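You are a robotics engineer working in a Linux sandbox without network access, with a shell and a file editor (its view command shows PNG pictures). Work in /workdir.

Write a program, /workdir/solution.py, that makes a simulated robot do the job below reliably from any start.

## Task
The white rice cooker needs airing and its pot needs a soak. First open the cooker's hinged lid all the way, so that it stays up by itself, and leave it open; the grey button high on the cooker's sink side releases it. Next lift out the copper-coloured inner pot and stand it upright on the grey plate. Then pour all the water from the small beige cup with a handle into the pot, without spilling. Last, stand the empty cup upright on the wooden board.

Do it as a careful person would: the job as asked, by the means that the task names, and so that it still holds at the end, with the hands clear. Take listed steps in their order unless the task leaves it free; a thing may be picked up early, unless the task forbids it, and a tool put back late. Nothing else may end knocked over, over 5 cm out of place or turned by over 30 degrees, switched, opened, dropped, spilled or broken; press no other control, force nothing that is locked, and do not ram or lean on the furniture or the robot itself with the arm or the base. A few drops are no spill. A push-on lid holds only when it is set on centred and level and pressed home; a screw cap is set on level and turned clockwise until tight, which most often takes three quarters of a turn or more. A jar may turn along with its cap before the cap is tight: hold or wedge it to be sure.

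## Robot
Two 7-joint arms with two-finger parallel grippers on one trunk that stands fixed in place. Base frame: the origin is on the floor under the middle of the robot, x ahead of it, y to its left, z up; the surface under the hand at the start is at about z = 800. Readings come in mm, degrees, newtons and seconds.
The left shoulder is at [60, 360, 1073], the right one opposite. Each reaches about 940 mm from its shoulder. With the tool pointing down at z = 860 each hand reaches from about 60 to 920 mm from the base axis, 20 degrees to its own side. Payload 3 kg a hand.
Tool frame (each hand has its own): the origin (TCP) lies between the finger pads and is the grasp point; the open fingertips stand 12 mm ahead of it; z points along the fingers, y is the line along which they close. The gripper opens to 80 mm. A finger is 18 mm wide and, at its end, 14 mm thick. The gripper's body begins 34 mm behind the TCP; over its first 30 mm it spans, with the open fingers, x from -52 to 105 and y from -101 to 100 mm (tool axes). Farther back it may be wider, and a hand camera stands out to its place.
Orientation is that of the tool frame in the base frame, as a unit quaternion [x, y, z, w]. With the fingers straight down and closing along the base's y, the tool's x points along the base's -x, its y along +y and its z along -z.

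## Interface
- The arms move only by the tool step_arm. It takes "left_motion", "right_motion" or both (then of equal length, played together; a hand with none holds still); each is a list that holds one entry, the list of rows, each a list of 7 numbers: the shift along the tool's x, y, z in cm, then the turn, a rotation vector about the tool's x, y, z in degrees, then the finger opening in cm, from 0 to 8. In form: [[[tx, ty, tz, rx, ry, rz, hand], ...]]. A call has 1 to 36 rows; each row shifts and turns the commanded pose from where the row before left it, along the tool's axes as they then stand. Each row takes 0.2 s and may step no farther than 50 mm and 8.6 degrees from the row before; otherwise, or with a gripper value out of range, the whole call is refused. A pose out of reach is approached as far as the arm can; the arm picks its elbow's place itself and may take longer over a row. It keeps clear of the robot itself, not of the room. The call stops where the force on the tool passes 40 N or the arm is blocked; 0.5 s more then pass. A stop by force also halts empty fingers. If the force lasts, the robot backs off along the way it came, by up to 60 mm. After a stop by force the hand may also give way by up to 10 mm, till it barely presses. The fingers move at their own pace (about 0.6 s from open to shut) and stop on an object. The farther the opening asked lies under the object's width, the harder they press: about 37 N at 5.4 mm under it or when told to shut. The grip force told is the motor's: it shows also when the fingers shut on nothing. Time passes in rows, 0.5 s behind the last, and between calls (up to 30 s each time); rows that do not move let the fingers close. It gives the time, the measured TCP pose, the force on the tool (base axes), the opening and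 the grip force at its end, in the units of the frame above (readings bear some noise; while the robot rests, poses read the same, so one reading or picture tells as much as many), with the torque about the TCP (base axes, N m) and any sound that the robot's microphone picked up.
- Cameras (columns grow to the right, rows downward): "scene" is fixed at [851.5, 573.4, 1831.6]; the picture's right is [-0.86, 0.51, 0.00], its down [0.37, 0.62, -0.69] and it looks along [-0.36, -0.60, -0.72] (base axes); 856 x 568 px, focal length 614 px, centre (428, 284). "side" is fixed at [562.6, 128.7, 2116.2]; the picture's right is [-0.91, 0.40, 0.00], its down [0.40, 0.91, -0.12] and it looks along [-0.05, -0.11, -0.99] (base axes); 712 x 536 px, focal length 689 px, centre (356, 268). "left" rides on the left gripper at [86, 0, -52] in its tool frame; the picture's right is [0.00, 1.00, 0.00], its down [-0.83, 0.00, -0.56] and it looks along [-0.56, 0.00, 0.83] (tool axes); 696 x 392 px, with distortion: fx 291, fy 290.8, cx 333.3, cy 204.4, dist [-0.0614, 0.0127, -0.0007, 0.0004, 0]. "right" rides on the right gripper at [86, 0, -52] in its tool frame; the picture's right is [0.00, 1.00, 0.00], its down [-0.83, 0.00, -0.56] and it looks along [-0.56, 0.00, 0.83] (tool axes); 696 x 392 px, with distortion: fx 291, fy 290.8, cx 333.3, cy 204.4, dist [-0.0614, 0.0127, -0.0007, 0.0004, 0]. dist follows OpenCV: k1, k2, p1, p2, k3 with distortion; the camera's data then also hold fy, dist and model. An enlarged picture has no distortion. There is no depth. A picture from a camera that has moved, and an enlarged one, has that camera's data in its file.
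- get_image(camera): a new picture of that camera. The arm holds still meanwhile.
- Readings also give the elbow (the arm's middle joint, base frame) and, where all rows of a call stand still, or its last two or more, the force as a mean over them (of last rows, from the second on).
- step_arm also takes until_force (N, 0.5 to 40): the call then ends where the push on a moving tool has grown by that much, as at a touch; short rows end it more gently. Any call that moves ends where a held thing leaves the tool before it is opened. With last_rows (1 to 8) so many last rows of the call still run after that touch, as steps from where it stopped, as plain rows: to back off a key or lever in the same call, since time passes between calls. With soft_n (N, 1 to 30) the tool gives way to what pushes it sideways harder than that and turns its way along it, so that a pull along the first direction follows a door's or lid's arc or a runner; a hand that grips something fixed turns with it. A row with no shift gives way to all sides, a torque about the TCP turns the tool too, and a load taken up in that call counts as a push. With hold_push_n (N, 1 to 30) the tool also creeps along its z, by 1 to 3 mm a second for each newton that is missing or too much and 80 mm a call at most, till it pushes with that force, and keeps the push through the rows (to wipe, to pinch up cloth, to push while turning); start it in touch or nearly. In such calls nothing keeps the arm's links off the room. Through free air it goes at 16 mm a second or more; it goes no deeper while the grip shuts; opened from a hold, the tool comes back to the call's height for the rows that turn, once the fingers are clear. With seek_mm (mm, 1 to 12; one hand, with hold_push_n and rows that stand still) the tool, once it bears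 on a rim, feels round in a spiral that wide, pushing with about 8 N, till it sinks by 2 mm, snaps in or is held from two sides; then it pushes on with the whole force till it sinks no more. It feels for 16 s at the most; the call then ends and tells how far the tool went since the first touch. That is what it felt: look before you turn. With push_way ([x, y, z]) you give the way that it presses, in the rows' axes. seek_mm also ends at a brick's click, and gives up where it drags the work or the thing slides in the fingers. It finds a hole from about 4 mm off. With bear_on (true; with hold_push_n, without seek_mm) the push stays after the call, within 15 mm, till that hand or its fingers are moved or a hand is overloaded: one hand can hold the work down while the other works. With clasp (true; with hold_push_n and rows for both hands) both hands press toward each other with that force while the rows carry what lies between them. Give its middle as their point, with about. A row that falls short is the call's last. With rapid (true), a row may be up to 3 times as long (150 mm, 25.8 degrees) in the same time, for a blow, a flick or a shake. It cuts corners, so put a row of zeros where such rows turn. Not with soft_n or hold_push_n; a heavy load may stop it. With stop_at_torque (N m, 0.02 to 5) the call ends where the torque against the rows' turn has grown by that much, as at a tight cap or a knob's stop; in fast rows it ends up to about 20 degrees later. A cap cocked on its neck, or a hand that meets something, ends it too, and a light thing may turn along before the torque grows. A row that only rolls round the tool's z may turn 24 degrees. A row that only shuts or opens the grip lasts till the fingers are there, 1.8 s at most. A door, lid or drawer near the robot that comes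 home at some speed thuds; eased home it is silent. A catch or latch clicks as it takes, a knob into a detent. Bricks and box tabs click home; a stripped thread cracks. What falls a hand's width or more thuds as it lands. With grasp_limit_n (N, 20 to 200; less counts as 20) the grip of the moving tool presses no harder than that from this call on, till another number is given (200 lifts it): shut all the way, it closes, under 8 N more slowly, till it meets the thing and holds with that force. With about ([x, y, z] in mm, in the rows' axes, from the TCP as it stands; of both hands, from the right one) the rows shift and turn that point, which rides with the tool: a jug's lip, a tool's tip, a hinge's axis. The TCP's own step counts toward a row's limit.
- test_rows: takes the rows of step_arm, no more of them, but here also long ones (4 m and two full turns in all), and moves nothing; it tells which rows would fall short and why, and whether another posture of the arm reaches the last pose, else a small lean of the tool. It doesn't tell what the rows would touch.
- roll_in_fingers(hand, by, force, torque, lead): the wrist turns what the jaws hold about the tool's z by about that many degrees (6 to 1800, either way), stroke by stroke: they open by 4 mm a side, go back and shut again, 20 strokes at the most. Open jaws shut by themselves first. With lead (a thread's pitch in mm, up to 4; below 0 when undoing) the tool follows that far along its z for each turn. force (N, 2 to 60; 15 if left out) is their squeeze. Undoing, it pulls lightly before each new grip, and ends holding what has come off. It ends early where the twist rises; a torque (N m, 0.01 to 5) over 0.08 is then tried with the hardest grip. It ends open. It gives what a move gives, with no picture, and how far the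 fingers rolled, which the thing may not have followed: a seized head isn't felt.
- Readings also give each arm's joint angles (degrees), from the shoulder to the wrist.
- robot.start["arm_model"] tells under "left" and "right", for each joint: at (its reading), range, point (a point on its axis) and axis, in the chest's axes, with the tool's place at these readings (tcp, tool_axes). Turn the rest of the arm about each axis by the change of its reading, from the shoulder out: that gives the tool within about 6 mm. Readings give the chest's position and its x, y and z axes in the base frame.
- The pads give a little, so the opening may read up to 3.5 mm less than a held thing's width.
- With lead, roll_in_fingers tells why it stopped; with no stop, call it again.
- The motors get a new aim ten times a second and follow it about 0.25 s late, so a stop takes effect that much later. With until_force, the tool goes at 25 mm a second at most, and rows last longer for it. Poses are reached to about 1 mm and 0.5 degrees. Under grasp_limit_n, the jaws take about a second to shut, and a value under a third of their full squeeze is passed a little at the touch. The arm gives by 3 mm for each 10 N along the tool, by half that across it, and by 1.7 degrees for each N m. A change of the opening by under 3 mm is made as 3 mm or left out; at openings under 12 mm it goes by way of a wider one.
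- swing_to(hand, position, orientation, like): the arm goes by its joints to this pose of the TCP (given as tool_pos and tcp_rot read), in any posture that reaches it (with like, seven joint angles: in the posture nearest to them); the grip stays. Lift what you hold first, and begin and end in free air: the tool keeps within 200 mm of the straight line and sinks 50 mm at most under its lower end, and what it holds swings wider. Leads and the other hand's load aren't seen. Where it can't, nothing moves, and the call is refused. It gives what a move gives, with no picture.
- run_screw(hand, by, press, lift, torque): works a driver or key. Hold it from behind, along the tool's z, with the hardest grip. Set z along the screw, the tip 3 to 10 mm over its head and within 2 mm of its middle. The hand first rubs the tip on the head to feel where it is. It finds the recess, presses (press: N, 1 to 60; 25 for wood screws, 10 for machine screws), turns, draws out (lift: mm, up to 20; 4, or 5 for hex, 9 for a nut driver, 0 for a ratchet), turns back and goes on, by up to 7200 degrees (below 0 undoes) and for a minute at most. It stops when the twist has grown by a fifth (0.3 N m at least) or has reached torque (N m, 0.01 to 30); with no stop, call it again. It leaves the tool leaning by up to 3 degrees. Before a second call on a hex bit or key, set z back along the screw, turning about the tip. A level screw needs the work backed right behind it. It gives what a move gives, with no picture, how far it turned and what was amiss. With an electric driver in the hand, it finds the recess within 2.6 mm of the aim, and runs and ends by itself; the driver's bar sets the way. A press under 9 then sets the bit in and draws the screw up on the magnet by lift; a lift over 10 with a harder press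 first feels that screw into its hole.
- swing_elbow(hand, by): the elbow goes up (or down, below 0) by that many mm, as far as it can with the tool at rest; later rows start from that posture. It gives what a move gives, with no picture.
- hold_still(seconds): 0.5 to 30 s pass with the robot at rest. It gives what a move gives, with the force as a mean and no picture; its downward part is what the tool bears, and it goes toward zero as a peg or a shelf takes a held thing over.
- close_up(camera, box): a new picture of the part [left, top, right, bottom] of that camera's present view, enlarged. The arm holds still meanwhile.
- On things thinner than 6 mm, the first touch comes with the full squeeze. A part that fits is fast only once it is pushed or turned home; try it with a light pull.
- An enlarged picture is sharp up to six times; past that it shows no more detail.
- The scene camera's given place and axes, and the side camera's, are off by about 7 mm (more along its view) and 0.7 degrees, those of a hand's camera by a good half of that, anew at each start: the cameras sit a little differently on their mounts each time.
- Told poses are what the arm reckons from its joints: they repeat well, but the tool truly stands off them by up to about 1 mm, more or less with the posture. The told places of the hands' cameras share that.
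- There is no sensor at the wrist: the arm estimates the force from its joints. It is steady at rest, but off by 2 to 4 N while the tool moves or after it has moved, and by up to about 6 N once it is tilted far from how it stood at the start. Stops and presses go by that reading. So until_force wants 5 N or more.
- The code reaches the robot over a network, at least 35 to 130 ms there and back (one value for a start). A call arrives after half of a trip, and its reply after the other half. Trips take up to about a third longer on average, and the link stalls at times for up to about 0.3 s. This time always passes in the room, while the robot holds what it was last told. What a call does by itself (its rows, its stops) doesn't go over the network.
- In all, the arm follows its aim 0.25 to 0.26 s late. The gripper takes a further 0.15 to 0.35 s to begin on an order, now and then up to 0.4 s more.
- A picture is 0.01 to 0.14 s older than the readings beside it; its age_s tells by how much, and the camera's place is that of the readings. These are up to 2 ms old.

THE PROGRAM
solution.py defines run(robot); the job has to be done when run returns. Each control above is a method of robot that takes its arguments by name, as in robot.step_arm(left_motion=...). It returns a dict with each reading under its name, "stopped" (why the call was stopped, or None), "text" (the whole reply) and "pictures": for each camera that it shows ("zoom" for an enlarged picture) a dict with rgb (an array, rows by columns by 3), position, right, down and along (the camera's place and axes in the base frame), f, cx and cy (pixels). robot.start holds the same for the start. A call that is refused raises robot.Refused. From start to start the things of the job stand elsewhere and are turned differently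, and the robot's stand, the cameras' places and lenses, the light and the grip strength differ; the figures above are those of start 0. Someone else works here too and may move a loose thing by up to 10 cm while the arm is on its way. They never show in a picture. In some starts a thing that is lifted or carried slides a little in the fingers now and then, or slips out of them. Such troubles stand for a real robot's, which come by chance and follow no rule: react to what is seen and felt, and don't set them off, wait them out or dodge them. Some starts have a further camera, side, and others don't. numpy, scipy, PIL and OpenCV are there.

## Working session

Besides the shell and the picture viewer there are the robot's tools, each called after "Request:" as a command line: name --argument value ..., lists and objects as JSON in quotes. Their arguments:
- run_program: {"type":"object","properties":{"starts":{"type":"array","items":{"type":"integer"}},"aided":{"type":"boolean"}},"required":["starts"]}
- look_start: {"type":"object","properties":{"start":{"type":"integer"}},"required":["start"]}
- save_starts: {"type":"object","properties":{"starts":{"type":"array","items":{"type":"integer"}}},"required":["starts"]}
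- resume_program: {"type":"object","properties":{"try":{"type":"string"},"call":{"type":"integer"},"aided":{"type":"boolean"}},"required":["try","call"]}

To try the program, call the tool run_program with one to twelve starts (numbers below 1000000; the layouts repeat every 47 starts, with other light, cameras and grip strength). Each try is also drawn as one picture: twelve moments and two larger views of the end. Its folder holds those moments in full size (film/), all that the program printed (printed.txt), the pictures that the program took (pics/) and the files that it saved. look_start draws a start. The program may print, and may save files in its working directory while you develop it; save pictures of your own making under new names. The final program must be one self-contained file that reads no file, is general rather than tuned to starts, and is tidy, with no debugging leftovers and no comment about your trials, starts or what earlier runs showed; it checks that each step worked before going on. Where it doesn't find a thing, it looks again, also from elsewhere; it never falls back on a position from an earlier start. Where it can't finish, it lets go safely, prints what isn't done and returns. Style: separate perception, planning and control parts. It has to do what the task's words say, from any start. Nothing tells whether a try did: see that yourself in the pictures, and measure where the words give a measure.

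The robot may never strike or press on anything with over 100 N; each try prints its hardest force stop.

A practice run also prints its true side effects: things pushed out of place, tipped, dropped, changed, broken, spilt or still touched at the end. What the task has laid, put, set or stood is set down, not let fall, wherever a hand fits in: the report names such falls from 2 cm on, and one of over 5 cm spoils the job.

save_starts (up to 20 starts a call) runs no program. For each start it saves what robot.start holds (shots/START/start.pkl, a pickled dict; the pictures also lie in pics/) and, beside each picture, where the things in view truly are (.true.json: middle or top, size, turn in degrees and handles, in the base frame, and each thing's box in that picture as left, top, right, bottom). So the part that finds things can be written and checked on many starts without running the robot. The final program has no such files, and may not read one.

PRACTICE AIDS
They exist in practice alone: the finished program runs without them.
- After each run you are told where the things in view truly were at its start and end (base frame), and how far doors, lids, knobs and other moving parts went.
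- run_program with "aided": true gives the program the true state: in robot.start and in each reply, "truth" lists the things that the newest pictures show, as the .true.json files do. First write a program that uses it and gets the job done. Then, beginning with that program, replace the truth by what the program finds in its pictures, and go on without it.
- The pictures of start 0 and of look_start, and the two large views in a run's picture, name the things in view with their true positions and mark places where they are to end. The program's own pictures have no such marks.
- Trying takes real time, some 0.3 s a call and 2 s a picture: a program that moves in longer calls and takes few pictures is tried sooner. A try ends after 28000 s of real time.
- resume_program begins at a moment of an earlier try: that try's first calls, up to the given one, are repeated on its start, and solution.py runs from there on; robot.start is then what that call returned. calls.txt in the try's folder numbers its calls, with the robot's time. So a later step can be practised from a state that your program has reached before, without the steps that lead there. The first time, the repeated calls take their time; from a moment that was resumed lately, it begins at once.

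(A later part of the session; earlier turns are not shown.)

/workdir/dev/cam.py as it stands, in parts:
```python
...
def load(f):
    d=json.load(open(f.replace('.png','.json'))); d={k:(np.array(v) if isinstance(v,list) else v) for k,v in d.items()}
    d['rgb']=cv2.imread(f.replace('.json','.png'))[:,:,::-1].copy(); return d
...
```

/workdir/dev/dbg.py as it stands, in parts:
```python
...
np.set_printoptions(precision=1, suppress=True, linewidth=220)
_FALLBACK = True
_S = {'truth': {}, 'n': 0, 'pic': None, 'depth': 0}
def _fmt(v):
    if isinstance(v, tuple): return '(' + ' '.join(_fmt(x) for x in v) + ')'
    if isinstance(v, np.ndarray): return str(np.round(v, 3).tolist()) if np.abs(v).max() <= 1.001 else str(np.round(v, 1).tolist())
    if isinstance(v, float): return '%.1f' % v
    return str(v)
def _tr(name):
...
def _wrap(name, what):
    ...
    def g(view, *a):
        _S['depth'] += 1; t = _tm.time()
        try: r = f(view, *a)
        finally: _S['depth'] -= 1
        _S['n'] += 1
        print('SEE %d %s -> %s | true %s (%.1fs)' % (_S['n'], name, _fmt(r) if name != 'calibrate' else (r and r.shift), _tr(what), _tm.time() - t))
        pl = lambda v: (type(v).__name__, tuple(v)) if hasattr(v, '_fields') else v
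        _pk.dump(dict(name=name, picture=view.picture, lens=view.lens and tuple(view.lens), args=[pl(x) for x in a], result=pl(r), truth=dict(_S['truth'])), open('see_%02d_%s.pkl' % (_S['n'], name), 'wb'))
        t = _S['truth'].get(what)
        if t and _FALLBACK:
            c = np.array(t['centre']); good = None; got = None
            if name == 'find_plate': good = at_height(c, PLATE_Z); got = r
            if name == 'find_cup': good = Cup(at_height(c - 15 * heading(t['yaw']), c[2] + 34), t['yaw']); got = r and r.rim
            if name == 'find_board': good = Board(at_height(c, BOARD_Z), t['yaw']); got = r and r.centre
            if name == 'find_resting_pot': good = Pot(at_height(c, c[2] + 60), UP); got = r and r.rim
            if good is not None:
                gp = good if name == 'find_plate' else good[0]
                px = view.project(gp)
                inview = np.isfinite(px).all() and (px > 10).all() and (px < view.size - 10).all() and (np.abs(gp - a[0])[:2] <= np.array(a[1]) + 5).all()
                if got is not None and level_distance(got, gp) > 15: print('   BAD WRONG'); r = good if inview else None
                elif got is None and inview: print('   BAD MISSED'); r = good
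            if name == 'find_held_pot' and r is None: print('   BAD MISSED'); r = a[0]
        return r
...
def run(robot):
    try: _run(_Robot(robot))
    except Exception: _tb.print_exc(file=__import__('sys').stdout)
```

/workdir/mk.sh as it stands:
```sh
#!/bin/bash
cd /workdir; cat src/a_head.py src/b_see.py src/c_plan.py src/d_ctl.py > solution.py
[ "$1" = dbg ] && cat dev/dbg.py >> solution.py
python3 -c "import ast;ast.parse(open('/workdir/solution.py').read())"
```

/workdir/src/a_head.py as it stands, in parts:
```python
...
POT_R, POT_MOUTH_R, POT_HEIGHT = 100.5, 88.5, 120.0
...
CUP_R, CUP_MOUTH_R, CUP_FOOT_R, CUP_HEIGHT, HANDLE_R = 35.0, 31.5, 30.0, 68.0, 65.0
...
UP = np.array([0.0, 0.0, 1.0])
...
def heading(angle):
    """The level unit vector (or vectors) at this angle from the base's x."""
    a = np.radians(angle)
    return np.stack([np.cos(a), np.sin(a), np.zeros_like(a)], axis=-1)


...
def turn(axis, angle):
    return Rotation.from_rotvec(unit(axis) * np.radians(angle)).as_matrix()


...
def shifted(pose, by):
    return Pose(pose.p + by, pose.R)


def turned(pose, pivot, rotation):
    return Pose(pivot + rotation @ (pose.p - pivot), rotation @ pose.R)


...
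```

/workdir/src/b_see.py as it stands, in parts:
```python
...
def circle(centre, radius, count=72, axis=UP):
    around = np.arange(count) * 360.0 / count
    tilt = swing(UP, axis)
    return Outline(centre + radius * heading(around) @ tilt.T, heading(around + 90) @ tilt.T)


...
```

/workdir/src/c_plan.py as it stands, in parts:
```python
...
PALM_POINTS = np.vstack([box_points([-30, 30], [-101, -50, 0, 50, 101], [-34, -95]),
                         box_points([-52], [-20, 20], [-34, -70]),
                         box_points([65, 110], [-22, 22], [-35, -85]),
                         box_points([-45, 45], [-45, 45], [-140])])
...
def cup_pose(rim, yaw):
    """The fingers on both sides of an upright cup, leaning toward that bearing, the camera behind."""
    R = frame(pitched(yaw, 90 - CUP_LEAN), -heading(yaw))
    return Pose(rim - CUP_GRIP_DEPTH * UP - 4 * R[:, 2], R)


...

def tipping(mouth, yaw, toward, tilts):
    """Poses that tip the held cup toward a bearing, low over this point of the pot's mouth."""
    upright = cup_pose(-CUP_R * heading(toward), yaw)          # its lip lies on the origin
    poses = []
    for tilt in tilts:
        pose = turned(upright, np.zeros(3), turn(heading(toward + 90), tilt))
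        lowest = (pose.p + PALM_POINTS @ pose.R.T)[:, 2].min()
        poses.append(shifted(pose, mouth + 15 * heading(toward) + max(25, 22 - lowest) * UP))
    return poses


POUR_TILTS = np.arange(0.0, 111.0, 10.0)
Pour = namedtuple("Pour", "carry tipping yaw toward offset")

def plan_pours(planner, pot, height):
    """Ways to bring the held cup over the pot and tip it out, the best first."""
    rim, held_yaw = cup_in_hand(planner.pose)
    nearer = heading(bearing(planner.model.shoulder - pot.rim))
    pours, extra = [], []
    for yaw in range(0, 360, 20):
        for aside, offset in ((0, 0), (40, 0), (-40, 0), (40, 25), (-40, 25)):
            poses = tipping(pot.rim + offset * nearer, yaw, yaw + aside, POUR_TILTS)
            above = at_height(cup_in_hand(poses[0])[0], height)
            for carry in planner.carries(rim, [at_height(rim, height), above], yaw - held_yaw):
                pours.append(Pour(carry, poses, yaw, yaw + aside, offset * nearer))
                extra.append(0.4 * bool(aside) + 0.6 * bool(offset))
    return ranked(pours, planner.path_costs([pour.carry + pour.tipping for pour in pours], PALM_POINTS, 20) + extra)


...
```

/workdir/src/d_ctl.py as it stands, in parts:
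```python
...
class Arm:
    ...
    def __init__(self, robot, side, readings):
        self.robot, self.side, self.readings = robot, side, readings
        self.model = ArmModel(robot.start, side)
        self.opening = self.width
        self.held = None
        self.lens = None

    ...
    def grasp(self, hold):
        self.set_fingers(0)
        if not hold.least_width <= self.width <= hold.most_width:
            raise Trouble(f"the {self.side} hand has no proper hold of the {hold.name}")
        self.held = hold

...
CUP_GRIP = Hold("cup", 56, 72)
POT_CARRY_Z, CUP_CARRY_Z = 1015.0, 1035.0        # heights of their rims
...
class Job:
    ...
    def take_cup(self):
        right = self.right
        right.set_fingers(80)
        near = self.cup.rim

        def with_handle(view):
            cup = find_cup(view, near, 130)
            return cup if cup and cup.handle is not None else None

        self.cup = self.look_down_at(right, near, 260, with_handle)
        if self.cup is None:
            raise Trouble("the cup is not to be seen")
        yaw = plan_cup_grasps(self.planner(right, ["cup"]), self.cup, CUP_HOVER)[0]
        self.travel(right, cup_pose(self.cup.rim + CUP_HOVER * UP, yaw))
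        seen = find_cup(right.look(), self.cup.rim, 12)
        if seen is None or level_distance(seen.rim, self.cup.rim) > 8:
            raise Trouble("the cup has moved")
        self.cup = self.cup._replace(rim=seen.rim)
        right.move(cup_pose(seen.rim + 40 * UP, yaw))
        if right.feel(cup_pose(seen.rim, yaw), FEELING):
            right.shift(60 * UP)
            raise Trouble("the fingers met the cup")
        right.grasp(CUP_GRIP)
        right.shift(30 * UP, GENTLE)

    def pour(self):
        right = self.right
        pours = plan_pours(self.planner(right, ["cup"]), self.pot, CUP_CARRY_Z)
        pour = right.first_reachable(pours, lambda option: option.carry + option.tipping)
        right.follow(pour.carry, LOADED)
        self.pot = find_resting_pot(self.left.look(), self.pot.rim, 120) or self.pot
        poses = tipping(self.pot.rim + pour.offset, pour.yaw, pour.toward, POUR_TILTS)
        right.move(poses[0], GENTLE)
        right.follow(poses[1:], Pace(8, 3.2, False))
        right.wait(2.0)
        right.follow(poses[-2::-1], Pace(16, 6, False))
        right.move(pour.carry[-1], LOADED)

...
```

View /workdir/runs/021_start5/film.png

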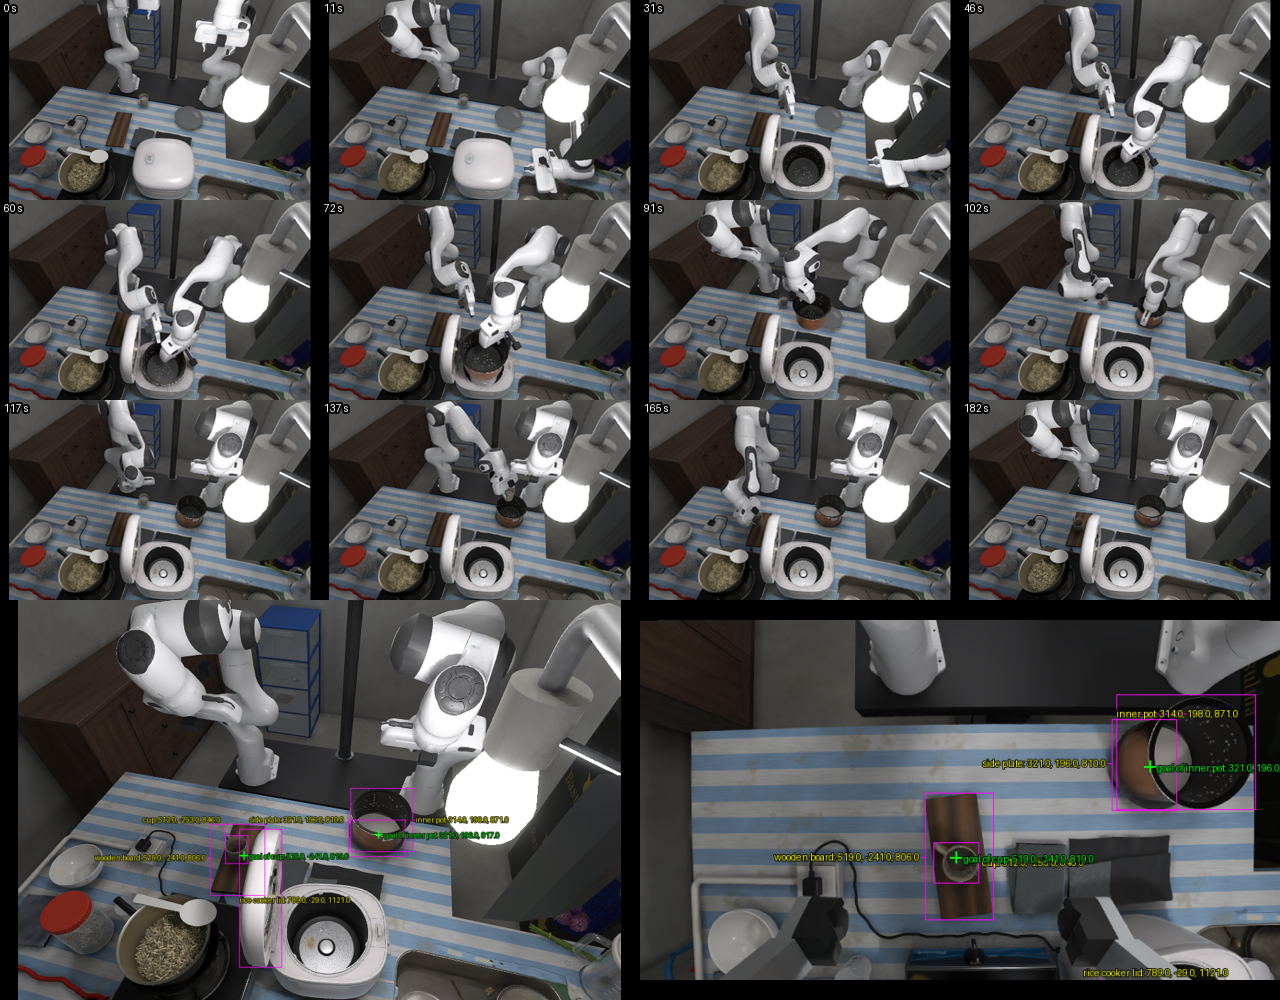

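```bash
cd /workdir && python3 - <<'E'
import pickle,glob
for s in (5,6,2):
  for f in sorted(glob.glob(f'runs/021_start{s}/see_*.pkl'))[10:]:
    d=pickle.load(open(f,'rb')); t=d['truth']
    print(f[5:], [(t[k]['centre'],t[k]['yaw'],t[k]['tilt']) for k in ('inner pot','side plate')])
E
sed -n '/== stand_pot/,/== take_cup/p' runs/021_start5/printed.txt | cut -c1-140
```

```text
021_start5/see_11_find_plate.pkl [([767.0, 109.0, 1079.0], -93.0, 1), ([327.0, 201.0, 810.0], 58.0, 0)]
021_start5/see_12_find_held_pot.pkl [([319.0, 204.0, 958.0], 117.0, 1), ([327.0, 201.0, 810.0], 58.0, 0)]
021_start5/see_13_find_plate.pkl [([319.0, 204.0, 958.0], 117.0, 1), ([327.0, 201.0, 810.0], 58.0, 0)]
021_start5/see_14_find_resting_pot.pkl [([318.0, 204.0, 871.0], 117.0, 3), ([325.0, 202.0, 810.0], 58.0, 0)]
021_start5/see_15_find_cup.pkl [([318.0, 204.0, 871.0], 117.0, 3), ([325.0, 202.0, 810.0], 58.0, 0)]
021_start5/see_16_find_cup.pkl [([318.0, 204.0, 871.0], 117.0, 3), ([325.0, 202.0, 810.0], 58.0, 0)]
021_start5/see_17_find_resting_pot.pkl [([318.0, 204.0, 871.0], 117.0, 3), ([325.0, 202.0, 810.0], 58.0, 0)]
021_start5/see_18_find_board.pkl [([314.0, 198.0, 871.0], 115.0, 3), ([321.0, 196.0, 810.0], 56.0, 0)]
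021_start5/see_19_find_board.pkl [([314.0, 198.0, 871.0], 115.0, 3), ([321.0, 196.0, 810.0], 56.0, 0)]
021_start5/see_20_find_cup.pkl [([314.0, 198.0, 871.0], 115.0, 3), ([321.0, 196.0, 810.0], 56.0, 0)]
021_start5/see_21_holds_water.pkl [([314.0, 198.0, 871.0], 115.0, 3), ([321.0, 196.0, 810.0], 56.0, 0)]
021_start6/see_11_find_plate.pkl [([812.0, 117.0, 1076.0], -93.0, 1), ([380.0, 95.0, 810.0], -98.0, 0)]
021_start6/see_12_find_held_pot.pkl [([378.0, 96.0, 954.0], -168.0, 1), ([380.0, 95.0, 810.0], -98.0, 0)]
021_start6/see_13_find_plate.pkl [([378.0, 96.0, 954.0], -168.0, 1), ([380.0, 95.0, 810.0], -98.0, 0)]
021_start6/see_14_find_resting_pot.pkl [([378.0, 93.0, 871.0], -168.0, 1), ([379.0, 93.0, 810.0], -98.0, 0)]
021_start6/see_15_find_cup.pkl [([378.0, 93.0, 871.0], -168.0, 1), ([379.0, 93.0, 810.0], -98.0, 0)]
021_start6/see_16_find_cup.pkl [([378.0, 93.0, 871.0], -168.0, 1), ([379.0, 93.0, 810.0], -98.0, 0)]
021_start6/see_17_find_resting_pot.pkl [([378.0, 93.0, 871.0], -168.0, 1), ([379.0, 93.0, 810.0], -98.0, 0)]
021_start6/see_18_find_board.pkl [([378.0, 93.0, 871.0], -168.0, 1), ([379.0, 93.0, 810.0], -98.0, 0)]
021_start6/see_19_find_board.pkl [([378.0, 93.0, 871.0], -168.0, 1), ([379.0, 93.0, 810.0], -98.0, 0)]
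021_start6/see_20_find_cup.pkl [([378.0, 93.0, 871.0], -168.0, 1), ([379.0, 93.0, 810.0], -98.0, 0)]
021_start6/see_21_holds_water.pkl [([378.0, 93.0, 871.0], -168.0, 1), ([379.0, 93.0, 810.0], -98.0, 0)]
021_start2/see_11_find_plate.pkl [([769.0, 107.0, 1077.0], -93.0, 2), ([321.0, 306.0, 810.0], 148.0, 0)]
021_start2/see_12_find_held_pot.pkl [([315.0, 300.0, 957.0], 117.0, 2), ([321.0, 306.0, 810.0], 148.0, 0)]
021_start2/see_13_find_plate.pkl [([315.0, 300.0, 957.0], 117.0, 2), ([321.0, 306.0, 810.0], 148.0, 0)]
021_start2/see_14_find_resting_pot.pkl [([322.0, 308.0, 871.0], 117.0, 1), ([322.0, 306.0, 810.0], 146.0, 0)]
021_start2/see_15_find_cup.pkl [([322.0, 308.0, 871.0], 117.0, 1), ([322.0, 306.0, 810.0], 146.0, 0)]
021_start2/see_16_find_cup.pkl [([322.0, 308.0, 871.0], 117.0, 1), ([322.0, 306.0, 810.0], 146.0, 0)]
021_start2/see_17_find_resting_pot.pkl [([322.0, 308.0, 871.0], 117.0, 1), ([322.0, 306.0, 810.0], 146.0, 0)]
021_start2/see_18_find_board.pkl [([322.0, 308.0, 871.0], 117.0, 1), ([322.0, 306.0, 810.0], 146.0, 0)]
021_start2/see_19_find_board.pkl [([322.0, 308.0, 871.0], 117.0, 1), ([322.0, 306.0, 810.0], 146.0, 0)]
021_start2/see_20_find_cup.pkl [([322.0, 308.0, 871.0], 117.0, 1), ([322.0, 306.0, 810.0], 146.0, 0)]
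021_start2/see_21_holds_water.pkl [([322.0, 308.0, 871.0], 117.0, 1), ([322.0, 306.0, 810.0], 146.0, 0)]
== stand_pot
   73.7 r  2 p[ 576.3    7.6 1102.7] w79.9 F[ 4 -2  2] q[  40    4   -8  117 -148    7 -119]  
== search
   79.2 r 24 p[ 399.  -118.  1261.9] w79.9 F[ 2 -1  1] q[  44  -39   -8  134    3   62 -124]  
   84.5 r 24 p[ 451.6 -260.2 1310.1] w79.9 F[-1  4  0] q[ 14  -1  -3  82   8 132  14]  
SEE 11 find_plate -> [320.0, 203.0, 820.0] | true [327.0, 201.0, 810.0] yaw 58.0 tilt 0 now None (0.3s)
   90.5 l 24 p[ 466.1   19.7 1110.6] w3.0 F[ 0  0 -4] q[ 25   0  16 112  -1  76  12]  
          held [507.0, 98.0, 1071.0] yaw 11.0 tilt 1 now None
   95.9 l 24 p[405.5 185.2 997.9] w3.0 F[ 0  1 -5] q[ 15 -22   9 153  14  51  92]  
          held [319.0, 203.0, 958.0] yaw 117.0 tilt 1 now None
   98.2 r  8 p[ 386.2  -76.1 1074. ] w79.9 F[ 2  1 -1] q[ 19  -4   0 132  53  92 -25]  
SEE 12 find_held_pot -> ([321.0, 201.0, 1019.0] [-0.016, 0.026, 1.0]) | true [319.0, 204.0, 958.0] yaw 117.0 tilt 1 now None (0.2s)
SEE 13 find_plate -> [321.5, 201.2, 820.0] | true [327.0, 201.0, 810.0] yaw 58.0 tilt 0 now None (0.1s)
  102.1 l 15 p[405.5 185.9 922.4] w3.0 F[-1  0 -5] q[ 15 -12  11 156  14  38  92]  
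          held [318.0, 205.0, 884.0] yaw 117.0 tilt 1 now None
  105.3 l 22 p[405.6 185.3 908.5] w3.0 F[ 1  1 -3] q[ 15  -9  11 156  13  37  92] stopped in row 13 (left hand): the force on the tool chang
          held [318.0, 205.0, 871.0] yaw 117.0 tilt 3 now None
  106.7 l  2 p[405.5 185.4 908.4] w34.0 F[-1  0 -1] q[ 15  -9  11 156  14  36  92]  
  110.0 l 14 p[406.  185.6 978.6] w34.0 F[ 1  0 -3] q[ 14 -19  11 153  13  49  93]  
  113.5 l 14 p[ 450.8  259.4 1308.9] w34.0 F[ 1  0 -1] q[ 17  -1  -7  83   8 132  14]  
SEE 14 find_resting_pot -> ([319.3, 205.3, 930.2] [0.0, 0.0, 1.0]) | true [318.0, 204.0, 871.0] yaw 117.0 tilt 3 now None (0.1s)
== take_cup
```

```bash
cd /workdir && python3 - <<'E'
s=open('src/c_plan.py').read()
a=s.index('def tipping('); b=s.index('POUR_TILTS =')
s=s[:a]+'''def cup_points(handle):
    """The foot and the handle of a held cup, in the tool frame; handle is its bearing from the hand's yaw."""
    loop = np.array([[55, -7], [HANDLE_R, -20], [HANDLE_R, -42], [55, -57]])
    points = np.vstack([circle(-CUP_HEIGHT * UP, CUP_FOOT_R, 12).points, loop[:, :1] * heading(handle) + loop[:, 1:] * UP])
    grip = cup_pose(np.zeros(3), 0)
    return (points - grip.p) @ grip.R


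def tipping(pot, offset, yaw, toward, handle):
    """Poses that tip the held cup toward a bearing, its lip as low over the pot's mouth as is safe."""
    upright = cup_pose(-CUP_R * heading(toward), yaw)          # its lip lies on the origin
    lip, cup = offset + 15 * heading(toward), cup_points(handle)
    poses = []
    for tilt in POUR_TILTS:
        pose = shifted(turned(upright, np.zeros(3), turn(heading(toward + 90), tilt)), lip)
        x, y, z = (pose.p + cup @ pose.R.T).T
        may_dip = 2.5 * np.maximum(0, POT_MOUTH_R - 20 - np.hypot(x, y))
        rise = max(25, (14 - may_dip - z).max(), 22 - (pose.p + PALM_POINTS @ pose.R.T)[:, 2].min())
        poses.append(shifted(pose, pot.rim + rise * UP))
    return poses


'''+s[b:]
s=s.replace("def plan_pours(planner, pot, height):","def plan_pours(planner, pot, handle, height):")
s=s.replace("tipping(pot.rim + offset * nearer, yaw, yaw + aside, POUR_TILTS)","tipping(pot, offset * nearer, yaw, yaw + aside, handle)")
open('src/c_plan.py','w').write(s)
s=open('src/d_ctl.py').read()
s=s.replace("self.opening = self.width\n","self.opening = min(self.width, 80.0)\n")
s=s.replace("""        right.grasp(CUP_GRIP)
""","""        right.grasp(CUP_GRIP)
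        self.handle = self.cup.handle - yaw
""")
s=s.replace("self.pot, CUP_CARRY_Z)\n        pour","self.pot, self.handle, CUP_CARRY_Z)\n        pour")
s=s.replace("tipping(self.pot.rim + pour.offset, pour.yaw, pour.toward, POUR_TILTS)","tipping(self.pot, pour.offset, pour.yaw, pour.toward, self.handle)")
open('src/d_ctl.py','w').write(s)
s=open('dev/dbg.py').read()
s=s.replace("_FALLBACK = True\n","""_FALLBACK = True
_log = open('log.txt', 'w', buffering=1)
_print = print
def print(*a):
    _print(*a, file=_log)
    if a and str(a[0]).startswith(('!!', 'Not done', 'Done', 'Trouble')): _print(*a)
""")
s=s.replace("            if name == 'find_held_pot' and","            if name == 'find_lid_angle' and (r is None or abs(r - t['now']) > 5): print('   BAD WRONG'); r = t['now']\n            if name == 'find_held_pot' and")
s=s.replace("except Exception: _tb.print_exc(file=__import__('sys').stdout)","except Trouble: pass\n    except Exception: _tb.print_exc(file=__import__('sys').stdout)")
open('dev/dbg.py','w').write(s)
E
./mk.sh dbg
```

```text
(no output)
```

Request:
run_program --starts '[3,4,7,8,9,10,11,12]' --aided true

```text
start 3: the program ran to its end; ended at 188 s after 90 calls; force stops 0; side effects: none; picture: runs/022_start3/film.png
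truly, at the start (base frame, mm): rice cooker lid middle [717.0, 110.0, 1016.0], turned to 1.5 degrees (shut 0.0, open 86.0); side plate middle [296.0, 279.0, 810.0], turned -102.0 degrees; cup middle [341.0, 87.0, 834.0], turned 157.0 degrees; wooden board middle [447.0, -287.0, 806.0], turned -83.0 degrees
truly, at the end (base frame, mm): rice cooker lid middle [739.0, -29.0, 1121.0], turned to 86.0 degrees (shut 0.0, open 86.0); inner pot middle [296.0, 282.0, 870.0], turned 116.0 degrees; side plate middle [297.0, 278.0, 810.0], turned -104.0 degrees; cup middle [434.0, -284.0, 846.0], turned -179.0 degrees; wooden board middle [447.0, -287.0, 806.0], turned -83.0 degrees; rice paddle middle [776.0, -232.0, 1054.0], turned 90.0 degrees; lid release button middle [695.0, 250.0, 963.0], slid to -0.0 (shut 0.0, open 5.0)
truly, parts that move: rice cooker lid turns from 0 (shut) to 86 (open) degrees: 1.5 at the start, 1.5 to 86 on the way, 86 at the end; lid release button slides from 0 (shut) to 5 (open) mm: -0 at the start, -0 to 3.6 on the way, -0 at the end; cook lever slides from 0 (shut) to 14 (open) mm: -0 at the start, -0 to -0 on the way, -0 at the end; tap knob turns from 0 (shut) to 180 (open) degrees: 0 at the start, 0 to 0 on the way, 0 at the end; soap pump slides from 0 (shut) to 16 (open) mm: -0 at the start, -0 to -0 on the way, -0 at the end; left soap box clip turns from 0 (shut) to 90 (open) degrees: 60 at the start, 60 to 60 on the way, 60 at the end; right soap box clip turns from 0 (shut) to 90 (open) degrees: 60 at the start, 60 to 60 on the way, 60 at the end; stove knob turns from 0 (shut) to 160 (open) degrees: 0 at the start, 0 to 0 on the way, 0 at the end

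start 4: the program ran to its end; ended at 186 s after 90 calls; force stops 0; side effects: none; picture: runs/022_start4/film.png
truly, at the start (base frame, mm): rice cooker lid middle [767.0, 110.0, 1016.0], turned to 1.5 degrees (shut 0.0, open 86.0); side plate middle [333.0, 154.0, 810.0], turned -170.0 degrees; cup middle [332.0, -285.0, 834.0], turned 124.0 degrees; wooden board middle [548.0, -234.0, 806.0], turned 10.0 degrees
truly, at the end (base frame, mm): rice cooker lid middle [789.0, -29.0, 1121.0], turned to 86.0 degrees (shut 0.0, open 86.0); inner pot middle [333.0, 155.0, 871.0], turned 102.0 degrees; side plate middle [333.0, 154.0, 810.0], turned -170.0 degrees; cup middle [555.0, -221.0, 846.0], turned 53.0 degrees; wooden board middle [548.0, -234.0, 806.0], turned 10.0 degrees
truly, parts that move: rice cooker lid turns from 0 (shut) to 86 (open) degrees: 1.5 at the start, 1.5 to 86 on the way, 86 at the end; lid release button slides from 0 (shut) to 5 (open) mm: -0 at the start, -0 to 4.3 on the way, -0 at the end; cook lever slides from 0 (shut) to 14 (open) mm: -0 at the start, -0 to -0 on the way, -0 at the end; soap pump slides from 0 (shut) to 16 (open) mm: -0 at the start, -0 to -0 on the way, -0 at the end; left soap box clip turns from 0 (shut) to 90 (open) degrees: 60 at the start, 60 to 60 on the way, 60 at the end; right soap box clip turns from 0 (shut) to 90 (open) degrees: 60 at the start, 60 to 60 on the way, 60 at the end; stove knob turns from 0 (shut) to 160 (open) degrees: 0 at the start, 0 to 0 on the way, 0 at the end; pot sensor slides from 0 (shut) to 5 (open) mm: -0 at the start, -0 to -0 on the way, -0 at the end

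start 7: the program ran to its end; ended at 163 s after 78 calls; force stops 0; side effects: none; picture: runs/022_start7/film.png
truly, at the start (base frame, mm): rice cooker lid middle [767.0, 110.0, 1016.0], turned to 1.5 degrees (shut 0.0, open 86.0); side plate middle [350.0, 369.0, 810.0], turned 168.0 degrees; cup middle [379.0, -147.0, 834.0], turned -176.0 degrees; wooden board middle [467.0, -357.0, 809.0], turned -49.0 degrees
truly, at the end (base frame, mm): rice cooker lid middle [789.0, -29.0, 1121.0], turned to 86.0 degrees (shut 0.0, open 86.0); inner pot middle [351.0, 369.0, 870.0], turned 117.0 degrees; side plate middle [351.0, 369.0, 810.0], turned 167.0 degrees; cup middle [405.0, -3.0, 834.0], turned 126.0 degrees; wooden board middle [467.0, -357.0, 809.0], turned -49.0 degrees; hand towel middle [569.0, -67.0, 811.0], its own corners [[490.0, -113.0, 803.0], [500.0, -118.0, 808.0], [504.0, -135.0, 809.0], [491.0, -111.0, 821.0]], 29% lying open; plush cloth middle [568.0, 122.0, 806.0], its own corners [[479.0, 241.0, 803.0], [483.0, 7.0, 804.0], [545.0, 4.0, 808.0], [518.0, 239.0, 809.0]], 58% lying open; rice cooker middle [767.0, 112.0, 894.0], turned -81.0 degrees; stove knob middle [711.0, -212.0, 850.0], turned to 0.0 degrees (shut 0.0, open 160.0); pot sensor middle [767.0, 111.0, 865.0], slid to -0.0 (shut 0.0, open 5.0); lid release button middle [745.0, 249.0, 963.0], slid to -0.0 (shut 0.0, open 5.0)
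truly, parts that move: rice cooker lid turns from 0 (shut) to 86 (open) degrees: 1.5 at the start, 1.5 to 86 on the way, 86 at the end; lid release button slides from 0 (shut) to 5 (open) mm: -0 at the start, -0 to 4 on the way, -0 at the end; cook lever slides from 0 (shut) to 14 (open) mm: -0 at the start, -0 to -0 on the way, -0 at the end; tap knob turns from 0 (shut) to 180 (open) degrees: 0 at the start, 0 to 0 on the way, 0 at the end; soap pump slides from 0 (shut) to 16 (open) mm: -0 at the start, -0 to -0 on the way, -0 at the end; right soap box clip turns from 0 (shut) to 90 (open) degrees: 60 at the start, 60 to 60 on the way, 60 at the end; stove knob turns from 0 (shut) to 160 (open) degrees: 0 at the start, 0 to 0 on the way, 0 at the end; pot sensor slides from 0 (shut) to 5 (open) mm: -0 at the start, -0 to -0 on the way, -0 at the end
!! TROUBLE in stand_cup the cup slipped out of the right hand

start 8: the program ran to its end; ended at 47 s after 26 calls; force stops 0; side effects: inner pot is still touched; picture: runs/022_start8/film.png
truly, at the start (base frame, mm): rice cooker lid middle [767.0, 60.0, 1016.0], turned to 1.5 degrees (shut 0.0, open 86.0); side plate middle [308.0, 109.0, 810.0], turned -7.0 degrees; cup middle [271.0, -107.0, 834.0], turned 24.0 degrees; wooden board middle [560.0, -392.0, 806.0], turned -141.0 degrees
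truly, at the end (base frame, mm): rice cooker lid middle [789.0, -79.0, 1121.0], turned to 86.0 degrees (shut 0.0, open 86.0); inner pot middle [762.0, 63.0, 974.0], turned -93.0 degrees; side plate middle [308.0, 109.0, 810.0], turned -7.0 degrees; cup middle [271.0, -107.0, 834.0], turned 24.0 degrees; wooden board middle [560.0, -392.0, 806.0], turned -141.0 degrees; lid release button middle [745.0, 199.0, 963.0], slid to -0.0 (shut 0.0, open 5.0); rice cooker middle [767.0, 62.0, 894.0], turned -81.0 degrees; cook lever middle [743.0, 214.0, 885.0], slid to -0.0 (shut 0.0, open 14.0); hand towel middle [569.0, -117.0, 811.0], its own corners [[490.0, -163.0, 803.0], [500.0, -168.0, 808.0], [504.0, -185.0, 809.0], [491.0, -161.0, 821.0]], 29% lying open; plush cloth middle [568.0, 72.0, 806.0], its own corners [[479.0, 191.0, 803.0], [483.0, -43.0, 804.0], [545.0, -46.0, 808.0], [518.0, 189.0, 809.0]], 58% lying open; rice paddle middle [826.0, -282.0, 1054.0], turned 90.0 degrees; stove knob middle [711.0, -262.0, 850.0], turned to 0.0 degrees (shut 0.0, open 160.0); steel pot lid middle [871.0, 332.0, 811.0], turned -90.0 degrees; steel bowl middle [888.0, -274.0, 988.0], turned -90.0 degrees; cast pot lid middle [1036.0, 19.0, 914.0], turned -78.0 degrees; saucepan middle [871.0, -317.0, 966.0], turned -110.0 degrees
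truly, parts that move: rice cooker lid turns from 0 (shut) to 86 (open) degrees: 1.5 at the start, 1.5 to 86 on the way, 86 at the end; lid release button slides from 0 (shut) to 5 (open) mm: -0 at the start, -0 to 5 on the way, -0 at the end; cook lever slides from 0 (shut) to 14 (open) mm: -0 at the start, -0 to -0 on the way, -0 at the end; tap knob turns from 0 (shut) to 180 (open) degrees: 0 at the start, 0 to 0 on the way, 0 at the end; soap pump slides from 0 (shut) to 16 (open) mm: -0 at the start, -0 to -0 on the way, -0 at the end; right soap box clip turns from 0 (shut) to 90 (open) degrees: 60 at the start, 60 to 60 on the way, 60 at the end; stove knob turns from 0 (shut) to 160 (open) degrees: 0 at the start, 0 to 0 on the way, 0 at the end
!! TROUBLE in lift_pot the right hand did not get where it was sent (out of reach)

start 9: the program ran to its end; ended at 191 s after 91 calls; force stops 0; side effects: none; picture: runs/022_start9/film.png
truly, at the start (base frame, mm): rice cooker lid middle [767.0, 110.0, 1016.0], turned to 1.5 degrees (shut 0.0, open 86.0); side plate middle [326.0, 321.0, 810.0], turned 166.0 degrees; cup middle [369.0, -77.0, 834.0], turned -9.0 degrees; wooden board middle [547.0, -323.0, 806.0], turned 170.0 degrees
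truly, at the end (base frame, mm): rice cooker lid middle [789.0, -29.0, 1121.0], turned to 86.0 degrees (shut 0.0, open 86.0); inner pot middle [325.0, 320.0, 871.0], turned 117.0 degrees; side plate middle [327.0, 321.0, 810.0], turned 166.0 degrees; cup middle [537.0, -324.0, 846.0], turned -117.0 degrees; wooden board middle [547.0, -323.0, 806.0], turned 170.0 degrees
truly, parts that move: rice cooker lid turns from 0 (shut) to 86 (open) degrees: 1.5 at the start, 1.5 to 86 on the way, 86 at the end; lid release button slides from 0 (shut) to 5 (open) mm: -0 at the start, -0 to 2.5 on the way, -0 at the end; cook lever slides from 0 (shut) to 14 (open) mm: -0 at the start, -0 to -0 on the way, -0 at the end; tap knob turns from 0 (shut) to 180 (open) degrees: 0 at the start, 0 to 0 on the way, 0 at the end; soap pump slides from 0 (shut) to 16 (open) mm: -0 at the start, -0 to -0 on the way, -0 at the end; right soap box clip turns from 0 (shut) to 90 (open) degrees: 60 at the start, 60 to 60 on the way, 60 at the end; stove knob turns from 0 (shut) to 160 (open) degrees: 0 at the start, 0 to 0 on the way, 0 at the end; pot sensor slides from 0 (shut) to 5 (open) mm: -0 at the start, -0 to -0 on the way, -0 at the end

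start 10: the program ran to its end; ended at 195 s after 91 calls; force stops 0; side effects: none; picture: runs/022_start10/film.png
truly, at the start (base frame, mm): rice cooker lid middle [767.0, 110.0, 1016.0], turned to 1.5 degrees (shut 0.0, open 86.0); side plate middle [355.0, 180.0, 810.0], turned -90.0 degrees; cup middle [399.0, -276.0, 834.0], turned 136.0 degrees; wooden board middle [580.0, -339.0, 809.0], turned -82.0 degrees
truly, at the end (base frame, mm): rice cooker lid middle [789.0, -29.0, 1121.0], turned to 86.0 degrees (shut 0.0, open 86.0); inner pot middle [354.0, 183.0, 871.0], turned 117.0 degrees; side plate middle [356.0, 180.0, 810.0], turned -91.0 degrees; cup middle [595.0, -333.0, 849.0], turned 9.0 degrees; wooden board middle [580.0, -340.0, 809.0], turned -82.0 degrees
truly, parts that move: rice cooker lid turns from 0 (shut) to 86 (open) degrees: 1.5 at the start, 1.5 to 86 on the way, 86 at the end; lid release button slides from 0 (shut) to 5 (open) mm: -0 at the start, -0 to 3.6 on the way, -0 at the end; cook lever slides from 0 (shut) to 14 (open) mm: -0 at the start, -0 to -0 on the way, -0 at the end; tap knob turns from 0 (shut) to 180 (open) degrees: 0 at the start, 0 to 0 on the way, 0 at the end; soap pump slides from 0 (shut) to 16 (open) mm: -0 at the start, -0 to -0 on the way, -0 at the end; right soap box clip turns from 0 (shut) to 90 (open) degrees: 60 at the start, 60 to 60 on the way, 60 at the end; stove knob turns from 0 (shut) to 160 (open) degrees: 0 at the start, 0 to 0 on the way, 0 at the end; pot sensor slides from 0 (shut) to 5 (open) mm: -0 at the start, -0 to -0 on the way, -0 at the end

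start 11: the program ran to its end; ended at 171 s after 87 calls; force stops 0; side effects: none; picture: runs/022_start11/film.png
truly, at the start (base frame, mm): rice cooker lid middle [817.0, 110.0, 1016.0], turned to 1.5 degrees (shut 0.0, open 86.0); side plate middle [370.0, 92.0, 810.0], turned 114.0 degrees; cup middle [349.0, -175.0, 834.0], turned -52.0 degrees; wooden board middle [598.0, -416.0, 809.0], turned 2.0 degrees
truly, at the end (base frame, mm): rice cooker lid middle [839.0, -29.0, 1121.0], turned to 86.0 degrees (shut 0.0, open 86.0); inner pot middle [370.0, 89.0, 870.0], turned -168.0 degrees; side plate middle [371.0, 91.0, 810.0], turned 113.0 degrees; cup middle [603.0, -391.0, 849.0], turned 96.0 degrees; wooden board middle [598.0, -416.0, 809.0], turned 2.0 degrees
truly, parts that move: rice cooker lid turns from 0 (shut) to 86 (open) degrees: 1.5 at the start, 1.5 to 86 on the way, 86 at the end; lid release button slides from 0 (shut) to 5 (open) mm: -0 at the start, -0 to 3 on the way, -0 at the end; cook lever slides from 0 (shut) to 14 (open) mm: -0 at the start, -0 to -0 on the way, -0 at the end; tap knob turns from 0 (shut) to 180 (open) degrees: 0 at the start, 0 to 0 on the way, 0 at the end; soap pump slides from 0 (shut) to 16 (open) mm: -0 at the start, -0 to -0 on the way, -0 at the end; right soap box clip turns from 0 (shut) to 90 (open) degrees: 60 at the start, 60 to 60 on the way, 60 at the end; stove knob turns from 0 (shut) to 160 (open) degrees: 0 at the start, 0 to 0 on the way, 0 at the end

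start 12: the program ran to its end; ended at 193 s after 91 calls; force stops 0; side effects: none; picture: runs/022_start12/film.png
truly, at the start (base frame, mm): rice cooker lid middle [717.0, 110.0, 1016.0], turned to 1.5 degrees (shut 0.0, open 86.0); side plate middle [295.0, 272.0, 810.0], turned -99.0 degrees; cup middle [342.0, -128.0, 834.0], turned -96.0 degrees; wooden board middle [384.0, -351.0, 806.0], turned -96.0 degrees; rice paddle middle [776.0, -232.0, 1054.0], turned 90.0 degrees
truly, at the end (base frame, mm): rice cooker lid middle [739.0, -29.0, 1121.0], turned to 86.0 degrees (shut 0.0, open 86.0); inner pot middle [296.0, 276.0, 871.0], turned 117.0 degrees; side plate middle [295.0, 272.0, 810.0], turned -100.0 degrees; cup middle [371.0, -359.0, 846.0], turned -148.0 degrees; wooden board middle [384.0, -351.0, 806.0], turned -96.0 degrees; rice paddle middle [776.0, -232.0, 1054.0], turned 90.0 degrees; lid release button middle [695.0, 249.0, 963.0], slid to -0.0 (shut 0.0, open 5.0)
truly, parts that move: rice cooker lid turns from 0 (shut) to 86 (open) degrees: 1.5 at the start, 1.5 to 86 on the way, 86 at the end; lid release button slides from 0 (shut) to 5 (open) mm: -0 at the start, -0 to 2.6 on the way, -0 at the end; cook lever slides from 0 (shut) to 14 (open) mm: -0 at the start, -0 to -0 on the way, -0 at the end; tap knob turns from 0 (shut) to 180 (open) degrees: 0 at the start, 0 to 0 on the way, 0 at the end; soap pump slides from 0 (shut) to 16 (open) mm: -0 at the start, -0 to -0 on the way, -0 at the end; right soap box clip turns from 0 (shut) to 90 (open) degrees: 60 at the start, 60 to 60 on the way, 60 at the end; stove knob turns from 0 (shut) to 160 (open) degrees: 0 at the start, 0 to 0 on the way,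 0 at the end; pot sensor slides from 0 (shut) to 5 (open) mm: -0 at the start, -0 to -0 on the way, -0 at the end
```

```bash
cd /workdir && sed -n '/== pour/,$p' runs/022_start7/log.txt | cut -c1-190; tail -12 runs/022_start8/log.txt | cut -c1-170
```

```text
== pour
  134.0 r 22 p[ 368.2   35.9 1024.1] w68.3 F[ 1  0 -2] q[ 26 -13  26 146  49  28 -72]  
          held [368.3, 37.9, 1002.0] yaw 119.0 tilt 0 now None
  139.0 r 22 p[ 321.   355.9 1023.2] w67.6 F[ 2 -1 -1] q[ 55  35  25  84 -48  55  79]  
          held [323.3, 356.1, 1001.0] yaw 59.0 tilt 1 now None
SEE 17 find_resting_pot -> ([349.8, 367.4, 927.5] [0.0, 0.0, 1.0]) | true [351.0, 369.0, 870.0] yaw 117.0 tilt 0 now None (0.1s)
  141.4 r  9 p[320.1 350.8 983.2] w67.6 F[1 1 0] q[ 56  37  23  87 -51  51  84]  
          held [322.1, 351.3, 961.0] yaw 58.0 tilt 1 now None
  149.0 r 35 p[ 357.2  336.6 1031.4] w67.4 F[ 0 -1 -4] q[ 9 78 76 80 18 55 41]  
          held [337.1, 344.5, 1034.0] yaw 75.0 tilt 111 now None
  151.6 r 10 p[ 357.1  336.8 1031.3] w67.4 F[ 0 -1 -4] q[ 9 78 76 80 18 55 41]  
          held [337.1, 345.5, 1034.0] yaw 75.0 tilt 111 now None
  156.1 r 19 p[319.  350.3 983. ] w67.4 F[1 1 0] q[ 56  36  23  87 -51  51  83]  
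          held [321.1, 351.3, 961.0] yaw 58.0 tilt 1 now None
  157.4 r  4 p[ 320.8  354.8 1022.8] w67.4 F[2 2 0] q[ 55  35  25  84 -48  55  79]  
          held [323.3, 355.1, 1001.0] yaw 59.0 tilt 1 now None
== stand_cup
== search
SEE 18 find_board -> ([469.0, -357.3, 812.0] 130.8) | true [467.0, -357.0, 809.0] yaw -49.0 tilt 1 now None (0.0s)
  163.2 r 25 p[ 395.2   -1.6 1021.9] w35.4 F[ 1  1 -2] q[ 28 -14  18 148  48  27 -73] stopped in row 25 (right hand): the held thing left the tool; the commanded ['heard: thud']
!! TROUBLE in stand_cup the cup slipped out of the right hand
   27.4 r  2 p[ 576.9  -40.5 1100.4] w24.1 F[-2 -1 -2] q[  7   4  30 142  18 -32  76]  
   34.8 l 33 p[ 697.5  125.3 1107.7] w30.0 F[0 1 0] q[   7   24   16   82   -6   76 -110]  
SEE 8 find_resting_pot -> ([767.9, 60.9, 983.7] [0.0, 0.0, 1.0]) | true [767.0, 62.0, 926.0] yaw -91.0 tilt 0 now None (0.1s)
   37.0 l  7 p[ 699.2  125.8 1005.7] w30.0 F[0 2 1] q[   7   27   16   91   -8   63 -108]  
   40.2 l 13 p[699.2 125.7 993.9] w30.0 F[0 1 2] q[   9   28   13   92   -7   61 -108] stopped in row 13 (left hand): the force on the tool changed by as much as  
   41.6 l  2 p[699.4 125.9 994. ] w11.5 F[1 2 1] q[   9   28   13   92   -7   61 -108]  
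          held [766.0, 60.0, 926.0] yaw -93.0 tilt 0 now None
   44.5 l 11 p[ 698.9  125.6 1048.5] w11.5 F[ 3 -2 -4] q[   9   25   14   88   -6   67 -109]  
          held [762.0, 63.0, 973.0] yaw -93.0 tilt 4 now None
SEE 9 find_held_pot -> ([765.8, 60.6, 1032.6] [0.061, -0.057, 0.996]) | true [762.0, 63.0, 973.0] yaw -93.0 tilt 4 now None (0.2s)
   46.5 r  6 p[ 621.8  -15.5 1060.8] w24.1 F[-2 -1 -2] q[ 57  17 -26 133   1 -33  98]  
!! TROUBLE in lift_pot the right hand did not get where it was sent (out of reach)
```

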